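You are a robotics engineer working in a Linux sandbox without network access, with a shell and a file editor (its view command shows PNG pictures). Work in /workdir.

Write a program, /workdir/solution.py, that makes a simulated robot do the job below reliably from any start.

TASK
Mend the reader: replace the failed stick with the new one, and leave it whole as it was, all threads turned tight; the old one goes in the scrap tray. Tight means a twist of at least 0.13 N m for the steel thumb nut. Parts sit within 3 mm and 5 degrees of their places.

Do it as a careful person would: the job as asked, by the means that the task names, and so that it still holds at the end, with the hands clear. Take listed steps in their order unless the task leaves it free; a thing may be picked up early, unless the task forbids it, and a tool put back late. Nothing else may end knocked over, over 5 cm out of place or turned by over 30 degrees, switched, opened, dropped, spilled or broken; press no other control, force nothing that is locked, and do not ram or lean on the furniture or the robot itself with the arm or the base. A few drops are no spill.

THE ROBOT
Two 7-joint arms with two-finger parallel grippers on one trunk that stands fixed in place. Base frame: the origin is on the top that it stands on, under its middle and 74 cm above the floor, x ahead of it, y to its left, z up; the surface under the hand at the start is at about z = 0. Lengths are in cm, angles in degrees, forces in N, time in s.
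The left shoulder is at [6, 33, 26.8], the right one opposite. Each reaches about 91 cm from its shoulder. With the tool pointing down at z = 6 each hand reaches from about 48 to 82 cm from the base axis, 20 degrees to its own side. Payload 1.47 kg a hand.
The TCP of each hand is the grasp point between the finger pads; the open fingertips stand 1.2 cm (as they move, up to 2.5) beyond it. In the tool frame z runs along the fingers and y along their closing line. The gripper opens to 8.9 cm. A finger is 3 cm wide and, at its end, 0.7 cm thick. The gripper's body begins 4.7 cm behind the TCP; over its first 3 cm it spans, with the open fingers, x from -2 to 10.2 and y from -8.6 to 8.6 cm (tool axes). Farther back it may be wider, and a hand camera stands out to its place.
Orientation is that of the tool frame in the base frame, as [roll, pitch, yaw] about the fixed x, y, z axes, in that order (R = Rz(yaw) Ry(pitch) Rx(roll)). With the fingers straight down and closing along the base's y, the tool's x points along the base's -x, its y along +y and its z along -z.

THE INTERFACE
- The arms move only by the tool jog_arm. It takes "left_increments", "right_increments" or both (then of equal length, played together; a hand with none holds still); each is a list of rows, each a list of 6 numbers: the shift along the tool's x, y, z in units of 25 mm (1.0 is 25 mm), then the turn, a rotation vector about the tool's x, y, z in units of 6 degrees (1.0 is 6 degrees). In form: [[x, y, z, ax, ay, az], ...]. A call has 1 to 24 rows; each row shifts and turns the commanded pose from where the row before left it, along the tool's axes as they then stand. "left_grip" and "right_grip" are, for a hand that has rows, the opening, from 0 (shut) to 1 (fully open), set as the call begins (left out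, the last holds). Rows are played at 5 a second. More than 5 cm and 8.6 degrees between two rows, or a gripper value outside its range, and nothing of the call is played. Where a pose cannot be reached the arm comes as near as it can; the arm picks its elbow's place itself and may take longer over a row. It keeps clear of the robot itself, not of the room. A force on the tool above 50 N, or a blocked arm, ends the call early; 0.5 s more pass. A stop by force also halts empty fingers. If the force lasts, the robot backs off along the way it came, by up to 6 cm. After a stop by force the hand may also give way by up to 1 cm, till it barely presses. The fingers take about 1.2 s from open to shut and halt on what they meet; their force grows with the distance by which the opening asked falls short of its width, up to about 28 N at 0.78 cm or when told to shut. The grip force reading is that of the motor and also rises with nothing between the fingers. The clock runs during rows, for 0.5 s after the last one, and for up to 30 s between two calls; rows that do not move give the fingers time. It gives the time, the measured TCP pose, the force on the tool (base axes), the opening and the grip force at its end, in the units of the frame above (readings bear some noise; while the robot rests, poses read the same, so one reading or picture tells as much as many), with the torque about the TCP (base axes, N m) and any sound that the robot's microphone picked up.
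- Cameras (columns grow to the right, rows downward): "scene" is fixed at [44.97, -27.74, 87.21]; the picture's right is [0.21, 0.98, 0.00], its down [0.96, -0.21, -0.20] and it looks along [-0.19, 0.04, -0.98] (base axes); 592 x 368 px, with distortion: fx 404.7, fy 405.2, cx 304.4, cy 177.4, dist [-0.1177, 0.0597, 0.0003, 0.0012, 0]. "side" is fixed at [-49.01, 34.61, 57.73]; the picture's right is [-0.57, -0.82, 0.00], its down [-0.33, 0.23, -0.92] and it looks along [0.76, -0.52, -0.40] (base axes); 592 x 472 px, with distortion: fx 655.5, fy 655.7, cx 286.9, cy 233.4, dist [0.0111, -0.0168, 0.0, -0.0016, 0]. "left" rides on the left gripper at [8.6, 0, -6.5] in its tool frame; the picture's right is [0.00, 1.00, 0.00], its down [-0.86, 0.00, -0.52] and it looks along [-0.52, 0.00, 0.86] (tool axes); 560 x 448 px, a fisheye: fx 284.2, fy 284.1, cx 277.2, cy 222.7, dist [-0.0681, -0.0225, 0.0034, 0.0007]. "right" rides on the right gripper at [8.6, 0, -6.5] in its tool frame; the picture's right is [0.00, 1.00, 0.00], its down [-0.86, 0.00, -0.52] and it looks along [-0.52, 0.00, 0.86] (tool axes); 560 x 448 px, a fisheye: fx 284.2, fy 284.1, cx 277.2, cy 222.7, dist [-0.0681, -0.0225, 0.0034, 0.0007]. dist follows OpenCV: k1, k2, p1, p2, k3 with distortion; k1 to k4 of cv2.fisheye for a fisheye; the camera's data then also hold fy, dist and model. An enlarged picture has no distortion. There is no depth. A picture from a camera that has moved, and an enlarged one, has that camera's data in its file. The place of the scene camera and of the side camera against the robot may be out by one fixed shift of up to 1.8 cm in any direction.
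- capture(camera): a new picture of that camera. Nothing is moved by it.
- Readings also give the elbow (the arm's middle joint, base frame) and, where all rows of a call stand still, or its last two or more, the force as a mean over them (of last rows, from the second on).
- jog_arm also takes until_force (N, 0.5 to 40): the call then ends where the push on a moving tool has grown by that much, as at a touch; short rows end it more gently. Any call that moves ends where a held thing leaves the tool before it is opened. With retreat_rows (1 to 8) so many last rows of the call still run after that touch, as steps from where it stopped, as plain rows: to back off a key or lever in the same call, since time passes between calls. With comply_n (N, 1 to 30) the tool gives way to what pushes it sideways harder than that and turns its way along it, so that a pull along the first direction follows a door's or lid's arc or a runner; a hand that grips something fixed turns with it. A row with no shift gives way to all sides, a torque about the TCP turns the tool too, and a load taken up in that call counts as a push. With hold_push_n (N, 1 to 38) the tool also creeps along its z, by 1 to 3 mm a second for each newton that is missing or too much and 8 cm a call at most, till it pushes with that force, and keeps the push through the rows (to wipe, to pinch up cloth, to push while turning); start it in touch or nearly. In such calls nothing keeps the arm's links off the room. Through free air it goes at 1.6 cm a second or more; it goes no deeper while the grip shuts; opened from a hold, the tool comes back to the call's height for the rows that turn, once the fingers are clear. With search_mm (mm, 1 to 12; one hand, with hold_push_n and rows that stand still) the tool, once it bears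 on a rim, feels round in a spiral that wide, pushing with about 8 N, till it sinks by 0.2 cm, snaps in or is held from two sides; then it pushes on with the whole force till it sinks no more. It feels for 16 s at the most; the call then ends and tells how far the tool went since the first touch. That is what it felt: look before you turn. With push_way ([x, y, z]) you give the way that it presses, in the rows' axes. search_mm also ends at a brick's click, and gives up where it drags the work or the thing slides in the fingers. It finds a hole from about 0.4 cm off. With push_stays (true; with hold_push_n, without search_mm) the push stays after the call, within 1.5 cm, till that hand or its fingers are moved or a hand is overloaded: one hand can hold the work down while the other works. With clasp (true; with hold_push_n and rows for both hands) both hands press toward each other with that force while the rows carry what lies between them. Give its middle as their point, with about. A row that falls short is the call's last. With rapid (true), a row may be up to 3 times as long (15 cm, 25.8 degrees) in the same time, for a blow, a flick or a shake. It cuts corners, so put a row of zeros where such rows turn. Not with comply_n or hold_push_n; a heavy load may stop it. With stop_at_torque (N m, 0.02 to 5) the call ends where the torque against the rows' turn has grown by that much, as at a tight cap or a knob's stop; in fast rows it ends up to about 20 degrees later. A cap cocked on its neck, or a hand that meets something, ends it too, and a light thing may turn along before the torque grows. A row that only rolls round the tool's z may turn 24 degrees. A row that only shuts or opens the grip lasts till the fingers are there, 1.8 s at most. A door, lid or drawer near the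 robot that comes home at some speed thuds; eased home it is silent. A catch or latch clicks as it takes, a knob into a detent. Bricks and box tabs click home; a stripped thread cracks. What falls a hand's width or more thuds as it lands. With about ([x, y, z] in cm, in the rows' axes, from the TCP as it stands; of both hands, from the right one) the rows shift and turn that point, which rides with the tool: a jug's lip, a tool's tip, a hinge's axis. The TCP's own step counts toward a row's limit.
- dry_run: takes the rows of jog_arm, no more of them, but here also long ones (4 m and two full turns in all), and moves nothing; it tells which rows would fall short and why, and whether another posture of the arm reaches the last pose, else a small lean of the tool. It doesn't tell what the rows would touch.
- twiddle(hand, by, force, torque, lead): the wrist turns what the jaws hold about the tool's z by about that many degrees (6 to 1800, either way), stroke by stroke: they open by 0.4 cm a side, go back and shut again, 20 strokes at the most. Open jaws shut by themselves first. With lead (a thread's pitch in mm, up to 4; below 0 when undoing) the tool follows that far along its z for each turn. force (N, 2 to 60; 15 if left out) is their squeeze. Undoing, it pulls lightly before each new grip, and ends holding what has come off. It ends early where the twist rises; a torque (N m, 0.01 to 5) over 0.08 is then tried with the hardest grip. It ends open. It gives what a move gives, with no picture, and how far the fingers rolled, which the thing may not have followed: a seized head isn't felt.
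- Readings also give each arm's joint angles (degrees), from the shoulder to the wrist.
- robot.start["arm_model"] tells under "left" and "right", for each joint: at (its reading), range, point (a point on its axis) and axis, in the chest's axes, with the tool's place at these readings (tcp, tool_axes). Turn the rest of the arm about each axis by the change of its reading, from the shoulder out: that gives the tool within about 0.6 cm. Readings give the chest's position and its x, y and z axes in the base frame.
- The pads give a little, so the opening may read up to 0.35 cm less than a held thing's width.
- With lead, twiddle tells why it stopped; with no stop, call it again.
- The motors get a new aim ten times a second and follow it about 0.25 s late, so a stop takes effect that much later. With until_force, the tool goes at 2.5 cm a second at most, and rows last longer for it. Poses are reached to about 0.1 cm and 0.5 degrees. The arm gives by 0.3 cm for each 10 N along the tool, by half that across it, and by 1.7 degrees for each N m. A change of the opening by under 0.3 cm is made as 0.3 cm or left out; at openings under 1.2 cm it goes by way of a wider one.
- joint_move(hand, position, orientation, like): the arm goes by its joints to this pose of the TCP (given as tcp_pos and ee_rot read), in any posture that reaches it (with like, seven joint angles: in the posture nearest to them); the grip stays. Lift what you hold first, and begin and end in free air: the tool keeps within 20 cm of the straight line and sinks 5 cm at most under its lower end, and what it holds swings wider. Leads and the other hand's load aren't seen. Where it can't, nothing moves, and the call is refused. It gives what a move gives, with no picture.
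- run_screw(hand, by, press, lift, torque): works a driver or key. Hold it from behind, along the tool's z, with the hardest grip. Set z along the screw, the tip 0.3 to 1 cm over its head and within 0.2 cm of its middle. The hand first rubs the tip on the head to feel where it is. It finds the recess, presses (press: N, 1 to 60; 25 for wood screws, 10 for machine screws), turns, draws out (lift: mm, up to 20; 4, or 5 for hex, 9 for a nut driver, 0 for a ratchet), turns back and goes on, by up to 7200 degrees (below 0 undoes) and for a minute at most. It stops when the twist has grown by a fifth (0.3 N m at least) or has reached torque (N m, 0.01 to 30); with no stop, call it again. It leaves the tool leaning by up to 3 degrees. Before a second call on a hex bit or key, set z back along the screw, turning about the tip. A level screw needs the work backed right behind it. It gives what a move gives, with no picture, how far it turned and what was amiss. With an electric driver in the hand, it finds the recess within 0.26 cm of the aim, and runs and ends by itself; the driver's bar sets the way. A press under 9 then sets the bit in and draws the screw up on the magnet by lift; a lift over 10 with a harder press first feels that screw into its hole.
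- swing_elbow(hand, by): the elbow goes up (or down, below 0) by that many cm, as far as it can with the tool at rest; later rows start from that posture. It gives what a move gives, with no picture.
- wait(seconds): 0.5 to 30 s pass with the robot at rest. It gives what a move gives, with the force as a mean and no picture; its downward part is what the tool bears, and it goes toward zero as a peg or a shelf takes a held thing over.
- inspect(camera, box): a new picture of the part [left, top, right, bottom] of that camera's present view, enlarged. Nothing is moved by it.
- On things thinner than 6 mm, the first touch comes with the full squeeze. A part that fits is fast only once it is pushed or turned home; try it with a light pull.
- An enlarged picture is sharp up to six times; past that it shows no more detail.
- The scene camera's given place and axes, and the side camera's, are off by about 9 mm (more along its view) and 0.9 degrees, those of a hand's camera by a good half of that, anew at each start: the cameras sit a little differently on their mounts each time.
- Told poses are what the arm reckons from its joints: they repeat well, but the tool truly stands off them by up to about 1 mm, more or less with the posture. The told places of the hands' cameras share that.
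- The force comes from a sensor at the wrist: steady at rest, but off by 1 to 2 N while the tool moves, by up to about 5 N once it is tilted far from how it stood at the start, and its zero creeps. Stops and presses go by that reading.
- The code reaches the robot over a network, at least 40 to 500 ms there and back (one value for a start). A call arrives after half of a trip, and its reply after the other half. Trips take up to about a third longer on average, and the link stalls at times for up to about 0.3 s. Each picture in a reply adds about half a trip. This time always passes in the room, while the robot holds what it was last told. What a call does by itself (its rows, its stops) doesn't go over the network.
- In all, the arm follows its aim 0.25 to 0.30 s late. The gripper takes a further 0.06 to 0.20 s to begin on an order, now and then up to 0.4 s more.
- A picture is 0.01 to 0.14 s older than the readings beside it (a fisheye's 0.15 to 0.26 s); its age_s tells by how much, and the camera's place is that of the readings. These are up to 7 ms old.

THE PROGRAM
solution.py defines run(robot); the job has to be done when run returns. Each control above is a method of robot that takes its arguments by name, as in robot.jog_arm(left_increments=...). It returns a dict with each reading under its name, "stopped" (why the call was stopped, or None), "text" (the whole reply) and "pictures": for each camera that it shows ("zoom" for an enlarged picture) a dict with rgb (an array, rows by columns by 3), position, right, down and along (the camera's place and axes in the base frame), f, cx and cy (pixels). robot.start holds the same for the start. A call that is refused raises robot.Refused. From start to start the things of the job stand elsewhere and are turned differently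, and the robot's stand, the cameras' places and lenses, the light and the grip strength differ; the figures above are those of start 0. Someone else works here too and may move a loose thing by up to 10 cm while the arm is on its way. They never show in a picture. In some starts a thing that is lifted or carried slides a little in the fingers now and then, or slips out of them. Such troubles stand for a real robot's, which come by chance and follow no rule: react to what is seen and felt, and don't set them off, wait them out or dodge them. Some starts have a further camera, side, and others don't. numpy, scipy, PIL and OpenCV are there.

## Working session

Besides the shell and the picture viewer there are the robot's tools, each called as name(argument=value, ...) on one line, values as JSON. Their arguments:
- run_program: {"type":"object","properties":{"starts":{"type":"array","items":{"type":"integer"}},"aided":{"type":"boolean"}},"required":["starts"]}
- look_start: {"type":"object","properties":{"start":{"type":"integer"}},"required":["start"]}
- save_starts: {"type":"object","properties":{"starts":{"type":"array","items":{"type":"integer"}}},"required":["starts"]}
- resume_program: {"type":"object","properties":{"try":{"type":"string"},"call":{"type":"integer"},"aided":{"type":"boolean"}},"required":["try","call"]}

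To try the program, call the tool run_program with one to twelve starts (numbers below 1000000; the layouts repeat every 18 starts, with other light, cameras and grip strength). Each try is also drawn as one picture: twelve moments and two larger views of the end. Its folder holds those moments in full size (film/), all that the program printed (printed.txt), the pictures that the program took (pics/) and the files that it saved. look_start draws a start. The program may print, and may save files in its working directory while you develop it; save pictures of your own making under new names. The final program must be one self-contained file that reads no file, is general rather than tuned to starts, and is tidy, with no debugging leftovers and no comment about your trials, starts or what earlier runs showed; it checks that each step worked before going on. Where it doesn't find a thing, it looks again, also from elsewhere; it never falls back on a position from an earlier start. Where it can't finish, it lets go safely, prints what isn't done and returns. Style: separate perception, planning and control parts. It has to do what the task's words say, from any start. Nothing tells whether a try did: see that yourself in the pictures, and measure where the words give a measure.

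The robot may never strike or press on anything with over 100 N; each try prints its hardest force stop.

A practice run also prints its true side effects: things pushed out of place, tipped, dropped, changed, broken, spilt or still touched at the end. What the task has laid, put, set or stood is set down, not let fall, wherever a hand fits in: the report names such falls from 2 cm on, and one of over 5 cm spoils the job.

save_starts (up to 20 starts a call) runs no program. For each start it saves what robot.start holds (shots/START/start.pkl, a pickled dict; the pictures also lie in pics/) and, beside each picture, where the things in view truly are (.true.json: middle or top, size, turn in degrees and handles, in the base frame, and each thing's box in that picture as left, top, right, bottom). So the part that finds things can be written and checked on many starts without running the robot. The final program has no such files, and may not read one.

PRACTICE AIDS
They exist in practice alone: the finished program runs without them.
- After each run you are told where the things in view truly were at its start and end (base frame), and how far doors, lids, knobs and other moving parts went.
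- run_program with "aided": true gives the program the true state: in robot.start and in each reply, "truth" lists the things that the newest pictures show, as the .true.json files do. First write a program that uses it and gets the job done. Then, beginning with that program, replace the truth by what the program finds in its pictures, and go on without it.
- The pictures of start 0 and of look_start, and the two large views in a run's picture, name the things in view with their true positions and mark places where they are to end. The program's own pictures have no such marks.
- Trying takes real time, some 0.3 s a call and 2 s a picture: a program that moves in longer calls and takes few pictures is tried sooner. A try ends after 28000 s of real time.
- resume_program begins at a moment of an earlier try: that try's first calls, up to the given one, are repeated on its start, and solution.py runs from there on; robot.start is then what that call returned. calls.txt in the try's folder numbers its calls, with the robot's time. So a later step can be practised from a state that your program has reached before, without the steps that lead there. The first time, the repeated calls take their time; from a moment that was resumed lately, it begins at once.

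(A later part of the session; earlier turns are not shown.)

View /workdir/dev/m.png

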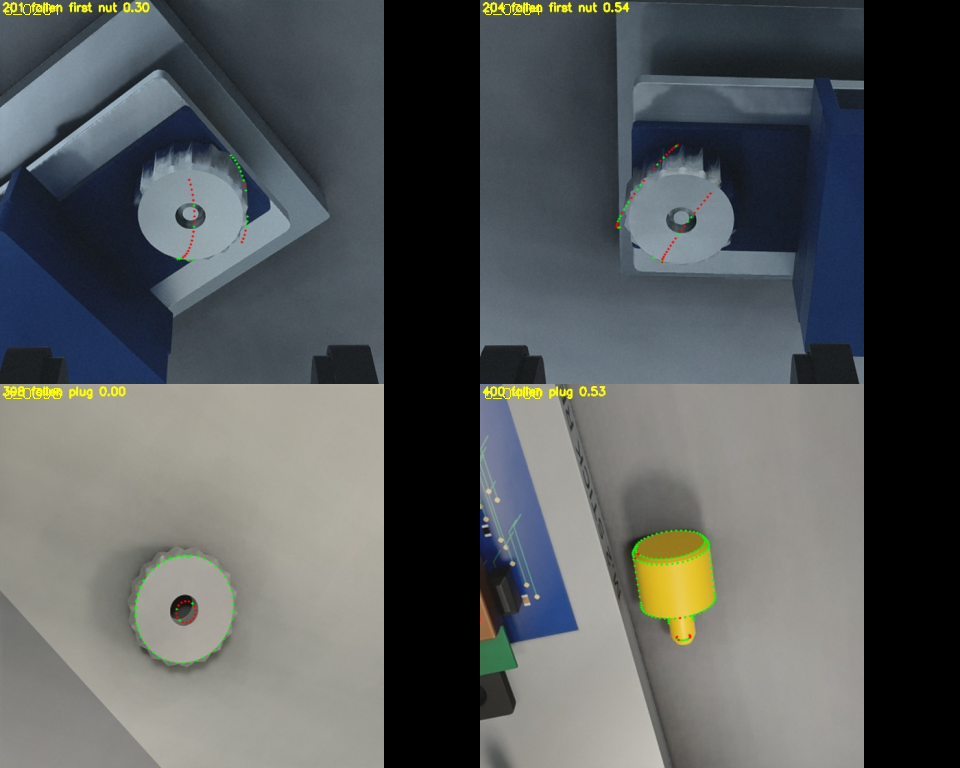

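```bash
cd /workdir; wc -l src/*.py; cat src/00_head.py src/10_parts.py
```

```text
   176 src/00_head.py
   274 src/10_parts.py
   250 src/20_vision.py
   241 src/25_search.py
   131 src/27_world.py
    99 src/30_arms.py
   252 src/33_planner.py
   163 src/36_grasps.py
   256 src/40_arm.py
   208 src/43_scout.py
   254 src/46_handler.py
   378 src/50_job.py
  2682 total
"""Mends the M.2 stick reader: takes it apart, swaps the stick and builds it up again.

Lengths are in cm, angles in degrees, forces in N.  Poses are 4 x 4 matrices in the
robot's base frame.  The file has five parts: geometry, part models, perception,
planning and control; the job itself is at the end.
"""
import collections
import contextlib
import copy
import functools
import itertools

import cv2
import numpy as np
from scipy.spatial.transform import Rotation

HANDS = ("left", "right")


class Failure(Exception):
    """A step did not work."""


class Unreachable(Failure):
    """No hand gets to a pose."""


class Dropped(Failure):
    """A part has left the fingers, or the place where it was put."""


def other_hand(hand):
    return HANDS[hand == "left"]


# ======================================================================================
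# Geometry
# ======================================================================================

def shift(x=0.0, y=0.0, z=0.0):
    pose = np.eye(4)
    pose[:3, 3] = x, y, z
    return pose


def turn(x=0.0, y=0.0, z=0.0):
    """The pose of a rotation vector given in degrees."""
    pose = np.eye(4)
    pose[:3, :3] = Rotation.from_rotvec(np.radians([x, y, z])).as_matrix()
    return pose


def flat(x, y, z, yaw):
    return shift(x, y, z) @ turn(z=yaw)


def nudge(pose, step):
    """The pose moved by [x, y, z, ax, ay, az] along and about its own axes."""
    return pose @ shift(*step[:3]) @ turn(*step[3:])


def inverse(pose):
    back = np.eye(4)
    back[:3, :3] = pose[:3, :3].T
    back[:3, 3] = -pose[:3, :3].T @ pose[:3, 3]
    return back


def between(start, end):
    """The step that nudges one pose into another."""
    change = inverse(start) @ end
    return np.r_[change[:3, 3], np.degrees(Rotation.from_matrix(change[:3, :3]).as_rotvec())]


def apart(first, second):
    """Distance and angle between two poses."""
    step = between(first, second)
    return np.linalg.norm(step[:3]), np.linalg.norm(step[3:])


def carry(pose, points):
    return np.asarray(points, float) @ pose[:3, :3].T + pose[:3, 3]


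def place_of(pose):
    return pose[:3, 3].copy()


def yaw_of(pose):
    return np.degrees(np.arctan2(pose[1, 0], pose[0, 0]))


def lean_of(pose):
    """Angle between the pose's z and the vertical."""
    return np.degrees(np.arccos(np.clip(pose[2, 2], -1, 1)))


def levelled(pose):
    """The pose set upright on the table."""
    return flat(*place_of(pose)[:2], 0, yaw_of(pose))


def raised(pose, height):
    return shift(z=height) @ pose


def wrap(angle):
    return (angle + 180) % 360 - 180


def unit(vectors):
    return vectors / np.maximum(np.linalg.norm(vectors, axis=-1, keepdims=True), 1e-9)


def pointing_down(azimuth, tilt=0.0):
    """A tool with its camera toward the azimuth; tilt > 0 leans the wrist to that side."""
    return turn(z=azimuth) @ turn(y=tilt) @ turn(x=180)


def rectangle(x0, x1, half):
    return np.array([[x0, -half], [x1, -half], [x1, half], [x0, half]], float)


def polygon(x, y, radius, sides=16, phase=0.0):
    angles = np.radians(phase) + np.arange(sides) * 2 * np.pi / sides
    return np.c_[x + radius * np.cos(angles), y + radius * np.sin(angles)]


class Solid:
    """A convex body, as the half spaces normal . point <= offset."""

    def __init__(self, normals, offsets):
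        self.normals, self.offsets = normals, offsets

    @classmethod
    def prism(cls, outline, bottom, top):
        sides = np.roll(outline, -1, 0) - outline
        normals = unit(np.c_[sides[:, 1], -sides[:, 0], np.zeros(len(sides))])
        offsets = (normals[:, :2] * outline).sum(1)
        return cls(np.vstack([normals, [0, 0, 1], [0, 0, -1]]), np.r_[offsets, top, -bottom])

    @classmethod
    def box(cls, x, y, z):
        return cls(np.vstack([np.eye(3), -np.eye(3)]),
                   np.array([x[1], y[1], z[1], -x[0], -y[0], -z[0]], float))

    def moved(self, pose):
        normals = self.normals @ pose[:3, :3].T
        return Solid(normals, self.offsets + normals @ pose[:3, 3])

    def grown(self, margin):
        return Solid(self.normals, self.offsets + margin)

    def distance(self, points):
        """A lower bound of each point's distance; below 0 inside."""
        return (points @ self.normals.T - self.offsets).max(-1)

    def hides(self, points, eye):
        """Whether the body lies between each point and the eye."""
        near = points @ self.normals.T - self.offsets + 0.004
        far = self.normals @ eye - self.offsets + 0.004
        slope = far - near
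        crossing = -near / np.where(np.abs(slope) < 1e-9, 1e-9, slope)
        enters = np.where(slope < 0, crossing, 0).max(1)
        leaves = np.where(slope >= 0, crossing, 1).min(1)
        return np.maximum(enters, 0) < np.minimum(leaves, 1)


class Ball:
    def __init__(self, middle, radius):
        self.middle, self.radius = middle, radius

    def hides(self, points, eye):
        """Whether the ball lies on the line from each point to the eye."""
        toward = self.middle - eye
        return unit(points - eye) @ toward > np.sqrt(max(toward @ toward - self.radius ** 2, 0))
# ======================================================================================
# Part models.  Each part's frame lies under its middle, x along it; the reader's x
# points to the socket.
# ======================================================================================

STUD_X, STUD_TOP, PLATE_TOP = 8.0, 3.9, 1.2
NUTS = ("first nut", "second nut")
SEATS = {"old stick": shift(0.6, 0, 1.4), "new stick": shift(0.6, 0, 1.4), "plug": shift(-4.2, 0, 1.62),
         "heat sink": shift(z=2.2), "hood": shift(z=2.6),
         "first nut": shift(-STUD_X, 0, 2.9), "second nut": shift(STUD_X, 0, 2.9)}
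THREAD_LENGTH = 0.5     # a nut that has run off its thread rests this much above its seat
PLUG_PROUD = 0.16       # a plug that has not snapped in stands this much above its seat
STICK_TRAVEL = 0.57     # a stick lifts out this far behind its seat
NUT_HEIGHT, STICK_HEIGHT, PLUG_HEIGHT, PIN_LENGTH, TRAY_FLOOR = 1.1, 0.8, 1.225, 0.8, 0.4


class Shape:
    """What the cameras can see of a part: edges, round rods, solids and coloured spots.

    face: the height of the face by which it is best known from above.
    repeat: the turn after which it looks the same, 0 for a round part.
    echoes: shifts along x that bring some of its edges onto others.
    telltales: the colours without which it is something else.
    """

    def __init__(self, face, repeat, spacing=0.2, echoes=(), telltales=()):
        self.face, self.repeat, self.spacing, self.echoes, self.telltales = face, repeat, spacing, echoes, telltales
        self.points, self.tangents, self.weights = np.zeros((0, 3)), np.zeros((0, 3)), np.zeros(0)
        self.rods, self.blocks, self.solids, self.spots = [], [], [], {}

    @property
    def radius(self):
        return np.linalg.norm(self.points[:, :2], axis=1).max()

    def _add(self, points, tangents, weight):
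        self.points = np.vstack([self.points, points])
        self.tangents = np.vstack([self.tangents, tangents])
        self.weights = np.r_[self.weights, np.full(len(points), weight)]

    def line(self, start, end, weight=1.0, trim=0.1):
        start, end = np.array(start, float), np.array(end, float)
        length, way = np.linalg.norm(end - start), unit(end - start)
        count = max(2, round((length - 2 * trim) / self.spacing))
        steps = trim + (np.arange(count) + 0.5) / count * (length - 2 * trim)
        self._add(start + steps[:, None] * way, np.tile(way, (count, 1)), weight)

    def loop(self, outline, z, weight=1.0, trim=0.1, sides=None):
        for side in range(len(outline)) if sides is None else sides:
            self.line([*outline[side], z], [*outline[(side + 1) % len(outline)], z], weight, trim)

    def circle(self, x, y, z, radius, weight=1.0):
        ring = polygon(0, 0, 1, max(16, round(2 * np.pi * radius / self.spacing)), 4)
        self._add(np.c_[[x, y] + radius * ring, np.full(len(ring), z)],
                  np.c_[-ring[:, 1], ring[:, 0], np.zeros(len(ring))], weight)

    def rod(self, x, y, radius, bottom, top, weight=1.0):
        self.rods.append((np.array([x, y]), radius, bottom, top, weight))
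        self.block(polygon(x, y, radius - 0.005), bottom, top)

    def block(self, outline, bottom, top):
        self.blocks.append((outline, bottom, top))
        self.solids.append(Solid.prism(outline, bottom, top))

    def slab(self, outline, bottom, top, trim=0.1):
        self.loop(outline, top, trim=trim)
        self.block(outline, bottom, top)

    def add_spots(self, colour, spots):
        self.spots[colour] = np.vstack([self.spots.get(colour, np.zeros((0, 3))), spots])

    def paint(self, colour, xs, ys, z):
        self.add_spots(colour, list(itertools.product(xs, ys, [z])))

    def paint_round(self, colour, radius, z):
        self.add_spots(colour, np.c_[polygon(0, 0, radius + 0.02, 8), np.full(8, z)])

    def corners(self):
        return np.vstack([np.c_[outline, np.full(len(outline), z)]
                          for outline, bottom, top in self.blocks for z in (bottom, top)])

    def edges_for(self, eye):
        """All edge points with their tangents and weights; a rod's sides depend on the eye."""
        points, tangents, weights = [self.points], [self.tangents], [self.weights]
        for middle, radius, bottom, top, weight in self.rods:
            toward = eye[:2] - middle
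            if weight and np.linalg.norm(toward) > 4 * radius:
                heights = np.linspace(bottom + 0.1, top - 0.1, 8)
                for side in (-1, 1):
                    angle = np.arctan2(toward[1], toward[0]) + side * np.arccos(radius / np.linalg.norm(toward))
                    foot = middle + radius * np.array([np.cos(angle), np.sin(angle)])
                    points.append(np.c_[np.tile(foot, (8, 1)), heights])
                    tangents.append(np.tile([0.0, 0.0, 1.0], (8, 1)))
                    weights.append(np.full(8, weight))
        return np.vstack(points), np.vstack(tangents), np.concatenate(weights)

    def add(self, other, pose):
        """Takes in another shape that stands upright at this pose."""
        rotation, (x, y, z) = pose[:2, :2].T, place_of(pose)
        self.points = np.vstack([self.points, carry(pose, other.points)])
        self.tangents = np.vstack([self.tangents, other.tangents @ pose[:3, :3].T])
        self.weights = np.r_[self.weights, other.weights]
        self.rods += [(middle @ rotation + [x, y], radius, bottom + z, top + z, weight)
                      for middle, radius, bottom, top, weight in other.rods]
        for outline, bottom, top in other.blocks:
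            self.block(outline @ rotation + [x, y], bottom + z, top + z)
        for colour, spots in other.spots.items():
            self.add_spots(colour, carry(pose, spots))
        if other.radius > self.radius / 2 and other.face + z > self.face:
            self.face, self.repeat = other.face + z, min(self.repeat, other.repeat)


def base_shape():
    shape = Shape(PLATE_TOP, 360)
    shape.slab(rectangle(-9.4, 9.4, 3.3), 0, PLATE_TOP - 0.01)
    shape.loop(rectangle(-3.4, 6.6, 2.4), PLATE_TOP)
    shape.slab(rectangle(4.0, 4.8, 1.3), PLATE_TOP, 1.92)
    shape.paint("blue", np.linspace(-2.5, 6, 6), (-1.9, 1.9), PLATE_TOP)
    shape.paint("grey", np.linspace(-8.5, 8.5, 6), (-2.85, 2.85), PLATE_TOP)
    for x in (-STUD_X, STUD_X):
        shape.slab(polygon(x, 0, 0.6, 6, 30), PLATE_TOP, 2.2, trim=0.05)
        shape.rod(x, 0, 0.25, 2.2, STUD_TOP - 0.15)
        shape.block(polygon(x, 0, 0.17), STUD_TOP - 0.15, STUD_TOP)
    return shape


def sink_shape():
    shape = Shape(0.4, 180)
    shape.slab(rectangle(-9, 9, 2.2), 0, 0.4, trim=0.25)
    shape.loop(rectangle(-9, 9, 2.2), 0, 0.3, trim=0.25)
    shape.loop(rectangle(-3.1, 3.1, 2.15), 1.7, 0.5, sides=(0, 2))
    shape.block(rectangle(-3.1, 3.1, 2.15), 0.4, 1.7)
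    for side in (-1, 1):
        shape.circle(side * STUD_X, 0, 0.4, 0.295)
        shape.circle(side * 4.2, 0, 0.4, 0.85)
    shape.paint("grey", (-7, -6, 6, 7), (-1.5, 1.5), 0.4)
    return shape


def hood_shape():
    shape = Shape(2.4, 180)
    shape.slab(rectangle(-5.55, 5.55, 2.4), 0, 2.4, trim=0.2)
    shape.loop(rectangle(-2, 2, 2), 2.4)
    shape.slab(rectangle(-9, 9, 1.4), 0, 0.3, trim=0.2)
    shape.loop(rectangle(-9, 9, 1.4), 0, 0.3, trim=0.2)
    for side in (-1, 1):
        shape.circle(side * STUD_X, 0, 0.3, 0.295)
    shape.paint("blue", (-4.8, -3.8, -2.8, 2.8, 3.8, 4.8), (-1.6, 0, 1.6), 2.4)
    shape.paint("dark", (-1.3, 0, 1.3), (-1.3, 0, 1.3), 2.4)
    return shape


def nut_shape():
    shape = Shape(NUT_HEIGHT, 0, spacing=0.1)
    shape.circle(0, 0, NUT_HEIGHT, 1.02, 0.5)
    shape.circle(0, 0, NUT_HEIGHT, 0.28)
    shape.block(polygon(0, 0, 1.0), 0, NUT_HEIGHT)
    shape.paint("grey", (-0.5, 0.5), (-0.5, 0.5), NUT_HEIGHT)
    return shape


def plug_shape():
    shape = Shape(PLUG_HEIGHT, 0, spacing=0.1)
    for z, radius, weight in ((PLUG_HEIGHT, 0.68, 0.5), (1.135, 0.74, 0.5), (0, 0.74, 0.5), (-PIN_LENGTH, 0.14, 0.3)):
        shape.circle(0, 0, z, radius, weight)
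    shape.block(polygon(0, 0, 0.67), 1.135, PLUG_HEIGHT - 0.01)
    shape.rod(0, 0, 0.74, 0, 1.13)
    shape.rod(0, 0, 0.25, -0.55, 0, 0.5)
    shape.block(polygon(0, 0, 0.13), -PIN_LENGTH, -0.55)
    shape.paint("yellow", (-0.3, 0, 0.3), (-0.3, 0, 0.3), PLUG_HEIGHT)
    return shape


def fallen_nut_shape():
    shape = Shape(NUT_HEIGHT, 0, spacing=0.1)
    shape.rod(0, 0, 1.06, 0.08, NUT_HEIGHT - 0.08)
    shape.block(polygon(0, 0, 0.95), 0, NUT_HEIGHT)
    for z, paint in ((0, -0.04), (NUT_HEIGHT, NUT_HEIGHT)):
        shape.circle(0, 0, z, 1.02, 0.5)
        shape.circle(0, 0, z, 0.28)
        shape.paint("grey", (-0.5, 0.5), (-0.5, 0.5), paint)
    return shape


def fallen_plug_shape():
    shape = plug_shape()
    for radius, z in ((0.75, 0.3), (0.75, 0.9), (0.25, -0.5)):
        shape.paint_round("yellow", radius, z)
    return shape


def stick_shape(label):
    shape = Shape(STICK_HEIGHT, 360, spacing=0.15, echoes=(-0.8, -0.4, 0.4, 0.8), telltales=(label, "copper"))
    shape.slab(rectangle(-3.37, 3.4, 1.1), 0, STICK_HEIGHT - 0.01)
    shape.loop(rectangle(-3.0, 3.0, 0.95), STICK_HEIGHT - 0.01)
    shape.loop(rectangle(-4.38, -3.37, 1.1), 0.22, 2.2, sides=(0, 2, 3))      # only the ends show which way it lies
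    shape.loop(rectangle(3.4, 3.82, 0.95), 0.22, 2.2, sides=(0, 1, 2))
    shape.block(rectangle(-4.38, -3.37, 1.1), 0.1, 0.22)
    shape.block(rectangle(3.4, 3.82, 0.95), 0.1, 0.22)
    shape.paint(label, (-2.75, 2.75), (-0.6, 0, 0.6), STICK_HEIGHT)
    shape.paint("copper", (-3.2, 3.2), (-0.6, 0, 0.6), STICK_HEIGHT)
    shape.paint("green", (-4.2, -3.9), (-0.7, 0, 0.7), 0.22)
    return shape


def tray_shape():
    shape = Shape(2.2, 180, spacing=0.3)
    shape.loop(rectangle(-6.5, 6.5, 3.75), 2.2, trim=1.0)
    shape.block(rectangle(-6.3, 6.3, 3.55), 0, TRAY_FLOOR)
    for side in (-1, 1):
        shape.block(rectangle(-6.4, 6.4, 0.15) + [0, side * 3.5], 0, 2.1)
        shape.block(rectangle(-0.15, 0.15, 3.6) + [side * 6.25, 0], 0, 2.1)
    shape.paint("red", np.linspace(-5.5, 5.5, 6), (-2.8, 2.8), 2.2)
    shape.paint("red", (-5.5, 5.5), (-1, 1), 2.2)
    return shape


SHAPES = {"reader": base_shape(), "heat sink": sink_shape(), "hood": hood_shape(), "plug": plug_shape(),
          "first nut": nut_shape(), "second nut": nut_shape(), "tray": tray_shape(),
          "old stick": stick_shape("red"), "new stick": stick_shape("green")}


def aslant(radius, height, lean):
    """A round part that leans by this angle about its y, with a rim on the table."""
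    sine, cosine = np.abs([np.sin(np.radians(lean)), np.cos(np.radians(lean))])
    return shift(z=radius * sine + height / 2 * cosine) @ turn(y=lean) @ shift(z=-height / 2)


UPRIGHT = np.eye(4)
FALLEN_SHAPES = {**SHAPES, "plug": fallen_plug_shape(), **dict.fromkeys(NUTS, fallen_nut_shape())}
RESTS = {**dict.fromkeys(SHAPES, [UPRIGHT]),        # the ways in which a part may lie after a fall
         **dict.fromkeys(NUTS, [UPRIGHT, aslant(1.06, NUT_HEIGHT, -90)]),
         "plug": [UPRIGHT, aslant(0.75, PLUG_HEIGHT, -90), aslant(0.75, PLUG_HEIGHT, 180)]}


def finger_reach(opening):
    """How far the fingertips stand beyond the TCP."""
    return np.sqrt(5.5 ** 2 - (opening / 2 - 0.9) ** 2) - 3.0


def hand_boxes(opening):
    """The hand as boxes (x, y, z) in the tool frame: four for the fingers, then the rest."""
    tip, half = finger_reach(opening), opening / 2
    knuckle = 5.3 + 0.38 * opening
    boxes = []
    for side in (-1, 1):
        boxes.append(((-1.6, 1.6), sorted((side * half, side * (half + 0.75))), (tip - 4.7, tip)))
        boxes.append(((-0.9, 0.9), sorted((side * half, side * (half + 1.6))), (tip - 4.7, tip - 1.15)))
    return boxes + [((-1.8, 1.8), (-half - 2.2, half + 2.2), (-5.0, tip - 3.8)),
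                    ((-1.8, 1.8), (-knuckle, knuckle), (-8.5, -4.0)),
                    ((-2.9, 2.9), (-5.2, 5.2), (-8.5, -4.7)),
                    ((-3.8, 3.8), (-5.3, 5.3), (-18.5, -8.5)),
                    ((-5.7, -3.4), (-2.2, 2.2), (-12.7, -8.5)),
                    ((3.8, 8.0), (-0.6, 0.6), (-14.0, -8.5)),
                    ((7.4, 11.2), (-1.8, 1.8), (-10.5, -6.8)),
                    ((-3.9, 3.9), (-3.9, 3.9), (-29.5, -18.5))]


def hand_solids(tool, opening):
    return [Solid.box(*box).moved(tool) for box in hand_boxes(opening)]


def box_edges(box, spacing):
    """Points along a box's edges."""
    axes = [np.linspace(low, high, int((high - low) / spacing) + 2) for low, high in box]
    grid = np.array(list(itertools.product(*axes)))
    return grid[sum(np.isin(grid[:, k], box[k]) * 1 for k in range(3)) >= 2]


def finger_points(opening):
    return np.vstack([box_edges(box, 0.35) for box in hand_boxes(opening)[:4]])


def hand_points(opening):
    return np.vstack([box_edges(box, 1.2) for box in hand_boxes(opening)])
```

```bash
cd /workdir; cat src/46_handler.py
```

```text
class Handler(Scout):
    """Takes parts, carries them and sets them down."""

    HOVER = 4.5     # how far over its work a hand stops to look
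    TRIES = ((0, 0), (0, 0.1), (0, -0.1), (0.12, 0), (-0.12, 0))

    def __init__(self, robot):
        super().__init__(robot)
        self.parking = Parking(self.arms, self.world, self.floor)

    def goals(self, places, grasp):
        """The tool poses that put a part, held like this, in each place, and their costs."""
        tools = np.array([self.world.at(place) for place in places]) @ grasp
        drops = [0.05 if place.parent else 1.15 for place in places]
        return tools, [place.cost for place in places] + table_costs(tools, drops)

    def ways_to_hold(self, name, places):
        """The grasps of a part where it is: (spin of the part, grasp, cost)."""
        world = self.world
        if name in self.fallen:
            options = fallen_grasps(name, world.pose(name), world.solids(without=[name]), self.planner.random)
            return [(spin, grasp, cost + self.goals(places, grasp)[1].min()) for spin, grasp, cost in options]
        free_yaw = not SHAPES[name].repeat and world.root(name) != "reader"
        grasps = grasps_of(name)
        if SHAPES[name].repeat and world.parent(name) is None and places and not places[0].parent:
            grasps += slanted_grasps(name)      # from the table to the table
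        return [(turn(z=yaw), *grasp) for yaw in range(0, 360, 30 if free_yaw else 360) for grasp in grasps]

    def reach_for(self, name, places=(), swing=0.0, place_swing=0.0):
        """Brings an open hand over a part and measures it; gives the arm and the grasp.

        places: where the part may have to go next.
        """
        world = self.world
        for _ in range(5):
            options = self.ways_to_hold(name, places)
            hand, index = self.planner.choose_visit(
                [world.pose(name) @ spin @ grasp for spin, grasp, _ in options], swing=swing,
                goals=(lambda k: self.goals(places, options[k][1])) if places else None, goal_swing=place_swing,
                extra=np.array([cost for _, _, cost in options]))
            spin, grasp, _ = options[index]
            world.put(name, world.offset(name) @ spin, world.parent(name))
            arm, tool = self.use(hand), world.pose(name) @ grasp
            arm.grip(GRASPS[name].opening)
            focus = world.pose(name) if world.root(name) == "reader" else None
            if self.travel(arm, raised(tool, self.HOVER), tool, swing) and self.locate(arm, name, focus):
                return arm, grasp
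        raise Unreachable(f"no hand gets over the {name}")

    def come_down(self, arm, tool, way=UP):
        """Brings the fingers round a part, from that side; tells whether they got there freely."""
        above = shift(*2.4 * unit(way - way @ tool[:3, 1] * tool[:3, 1])) @ tool
        if not arm.feel(above, 6, 0.5) and arm.is_at(above):
            arm.settle(above)
            arm.zero_force()
            if arm.is_at(tool, 0.12 if arm.feel(tool, 5, 0.4) else 0.25):
                return True
        arm.dead_ends.append(tool)
        return False

    def close_on(self, arm, grasp):
        """Shuts the fingers hard; tells whether they hold something of the grasp's width."""
        arm.grip(grasp.width - 1)
        return abs(arm.opening - grasp.width) < 0.25

    def attach(self, arm, name, tool):
        """Notes that the fingers shut on the part at this tool pose, which centred and squared it."""
        held = inverse(tool) @ self.world.pose(name)
        square = turn(y=np.degrees(np.arctan2(held[0, 2], held[2, 2]))) @ turn(z=0 if held[1, 1] > 0 else 180)
        self.world.put(name, shift(held[0, 3], 0, held[2, 3]) @ square, arm.name)

    def release(self, arm, place):
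        name, topples = arm.load, place.parent is None and lean_of(place.offset) < 45
        self.world.put(name, levelled(place.offset) if topples else place.offset, place.parent)
        self.fallen.pop(name, None)
        arm.grip(GRASPS[name].opening)
        arm.rise(self.HOVER)

    def take(self, name, places, place_swing=0.0):
        """Picks a part up; gives the arm that has it."""
        world = self.world
        for _ in range(4):
            arm, grasp = self.reach_for(name, places, place_swing=place_swing)
            parent, offset = world.parent(name), world.offset(name)
            if self.come_down(arm, world.pose(name) @ grasp) and self.close_on(arm, GRASPS[name]):
                tool = arm.pose
                self.attach(arm, name, tool)
                arm.feel(raised(tool, 2.2), 9, 0.25)
                if arm.push[2] > -4:    # more would be the reader, caught on the part
                    return arm
                arm.feel(tool, 8, 0.3)
                world.put(name, offset, parent)
            arm.grip(GRASPS[name].opening)
            arm.rise(self.HOVER)
        raise Unreachable(f"the {name} could not be picked up")

    def carry_to(self, arm, places, swing=0.0):
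        """Carries the load over one of its places, measures both and gives that place."""
        world, name = self.world, arm.load
        long_part = SHAPES[name].radius > 6
        for _ in range(5):
            tools, costs = self.goals(places, inverse(world.offset(name)))
            index = self.planner.choose_goal(arm.name, tools, costs, swing)
            place, hover = places[index], raised(tools[index], 3.0)
            if place.parent and long_part:      # it would hide its place
                sides = np.array([hover @ shift(y=aside) for aside in (-7, 7)])
                hover = sides[self.planner.choose_goal(arm.name, sides)]
                hover = lifted(hover, self.planner.clear_height(arm.name, hover[None]))
            focus = world.at(place) if place.parent == "reader" and not long_part else None
            arrived = self.travel(arm, hover, tools[index], swing)
            if arrived and (place.parent is None or self.locate(arm, place.parent, focus)):
                self.check_load(arm)
                return place
        raise Unreachable(f"the hand does not get over the place for the {name}")

    def check_load(self, arm):
        """Measures how the load sits in the fingers, in which it may have slid."""
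        for spans in ((0.4, 0, 0.3, 0, 5, 0), (1.2, 0, 0.8, 0, 16, 0)):
            if self.refit(arm, arm.load, spans):
                return
        self.shed(arm)

    def shed(self, arm):
        """Lowers a load that hangs anyhow in the fingers until the bare table bears it, and lets it go."""
        name, places = arm.load, self.parking.places(arm.load)
        tools, costs = self.goals(places, inverse(self.world.offset(name)))
        index = self.planner.choose_goal(arm.name, tools, costs)
        arm.rise(0.6 * SHAPES[name].radius)
        if not self.travel(arm, lifted(tools[index], arm.pose[2, 3]), tools[index]):
            raise Unreachable(f"the hand does not get over a place for the {name}")
        arm.feel(tools[index], 6, 0.3)
        self.release(arm, places[index])
        raise Dropped(f"the {name} slid in the fingers")

    def tool_for(self, arm, pose):
        return pose @ inverse(self.world.offset(arm.load))

    def height_over(self, arm, pose):
        return self.world.pose(arm.load)[2, 3] - pose[2, 3]

    def set_down(self, arm, pose):
        """Lowers the load to this pose, or until the fingers touch just short of it; tells whether it went."""
        droop = -carry(self.tool_for(arm, pose), finger_points(arm.opening))[:, 2].min()
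        pose = raised(pose, max(droop, 0))
        tool = self.tool_for(arm, pose)
        arm.settle(raised(tool, self.height_over(arm, pose)))
        if not arm.feel(raised(tool, 0.5), 5, 0.4):
            arm.feel(raised(tool, -0.4), 3.5, 0.1)
        return self.height_over(arm, pose) < 0.35

    def thread_on(self, arm, pose, depth):
        """Starts the load on studs or in a hole that it meets so far above this pose."""
        for x, y in self.TRIES:
            tool = self.tool_for(arm, pose @ shift(x, y))
            arm.move(raised(tool, self.height_over(arm, pose)), raised(tool, depth + 0.35), pace=1.5)
            arm.settle(raised(tool, depth + 0.35))
            arm.zero_force()
            for wiggled in (False, True):
                if wiggled:
                    arm.wiggle()
                arm.feel(raised(arm.aim, depth - 0.5 - self.height_over(arm, pose)), 4.5, 0.09)
                if self.height_over(arm, pose) < depth - 0.3:
                    return True
            arm.rise(0.5)
        return False

    def slide_on(self, arm, pose, depth):
        """Starts the load like that and lowers it all the way; tells whether it is down."""
        if not self.thread_on(arm, pose, depth):
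            return False
        arm.feel(raised(arm.aim, -self.height_over(arm, pose) - 0.1), 7, 0.12)
        return self.height_over(arm, pose) < 0.18

    def put_aside(self, arm, pose):
        """Lowers the load to one of its refuges; tells whether it went."""
        if arm.load != "plug" or lean_of(pose) > 45:
            return self.set_down(arm, pose)
        self.slide_on(arm, pose, PIN_LENGTH)
        return self.height_over(arm, pose) < PIN_LENGTH - 0.3

    def refuges(self, name):
        """Where a part can wait.  The plug can't stand on its pin, so it is stood in the bore of a nut."""
        if name == "plug":
            places = [Place(nut, flat(0, 0, NUT_HEIGHT, yaw)) for nut in NUTS for yaw in range(0, 360, 45)]
        else:
            places = self.parking.places(name)
        if name in self.fallen and name in NUTS:    # let go aslant, it topples on its face
            places += [Place(None, place.offset @ aslant(1.06, NUT_HEIGHT, lean), place.cost + abs(lean) / 20)
                       for place in places[:25] for lean in (-40, -20, 20, 40)]
        if name in self.fallen and name == "plug":  # if one grasp can't right it, it is laid where the next one can
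            spots = [place.offset for place in self.parking.places(name, 40)]
            costs = self.planner.ease_of([spot @ shift(-2, 0, 2.5) @ pointing_down(0, -60) for spot in spots])
            places += [Place(None, spots[k] @ aslant(0.75, PLUG_HEIGHT, -lean) @ turn(z=spin), costs[k] + lean / 18)
                       for k in np.argsort(costs)[:8] for lean in (90, 112) for spin in (0, 180)]
        return places

    def move_part(self, name, places, lower, swing=0.0):
        """One try to put a part, which a hand may have already, in one of its places."""
        arm = self.arms.get(self.world.parent(name)) or self.take(name, places, swing)
        place = self.carry_to(arm, places, swing)
        if lower(arm, self.world.at(place)):
            self.release(arm, place)
            return self.confirm(arm, name)
        arm.rise(2.5)
        if place.parent is None:
            self.floor.block(carry(place.offset, SHAPES[name].corners()))
        return False

    def transfer(self, name, places=None, lower=None, swing=0.0):
        """Puts a part in one of its places, or aside if none is given.

        A part that fell, that no hand brings there in one go or that won't go in twice is first put aside.
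        lower: brings an arm's load down to a pose and tells whether it went.
        """
        detour, misses = False, 0
        for _ in range(9):
            try:
                if places is None or detour or name in self.fallen:
                    detour = not self.move_part(name, self.refuges(name), self.put_aside)
                    if places is None and not detour:
                        return
                elif self.move_part(name, places, lower, swing):
                    return
                else:
                    misses += 1
                    detour = misses % 2 == 0
            except Dropped as drop:
                print(f"Trouble: {drop}; looking for it.")
                self.find_fallen(name)
            except Unreachable as trouble:
                print(f"Trouble: {trouble}; trying another way.")
                detour = True
        raise Failure(f"the {name} does not go into its place")

    def confirm(self, arm, name):
        """Looks whether a part that was let go stands in its place; if not, it counts as fallen."""
        world = self.world
        place = Place(world.parent(name), world.offset(name))
        if place.parent:
            self.locate(arm, name, world.pose(name) if place.parent == "reader" else None)
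        limits = (1.0, 8) if place.parent in (None, "tray") else (0.35, 4)
        spans = (0.5, 0.3, 0.2, 0, 2, 0) if "stick" in name else (0.5, 0.5, 0, 0, 0, 3 * bool(SHAPES[name].repeat))
        upright = lean_of(world.pose(name)) < 45
        if not (upright and self.refit(arm, name, spans) and near(name, world.at(place), world.pose(name), *limits)):
            self.find_fallen(name)
            if not (upright and near(name, world.at(place), world.pose(name), *limits)):
                return False
            del self.fallen[name]
            world.put(name, inverse(world.at(Place(place.parent, UPRIGHT))) @ world.pose(name), place.parent)
        if place.parent and SHAPES[name].repeat < 360:      # it is centred by its bore or pin
            world.put(name, place.offset, place.parent)
        return True
```

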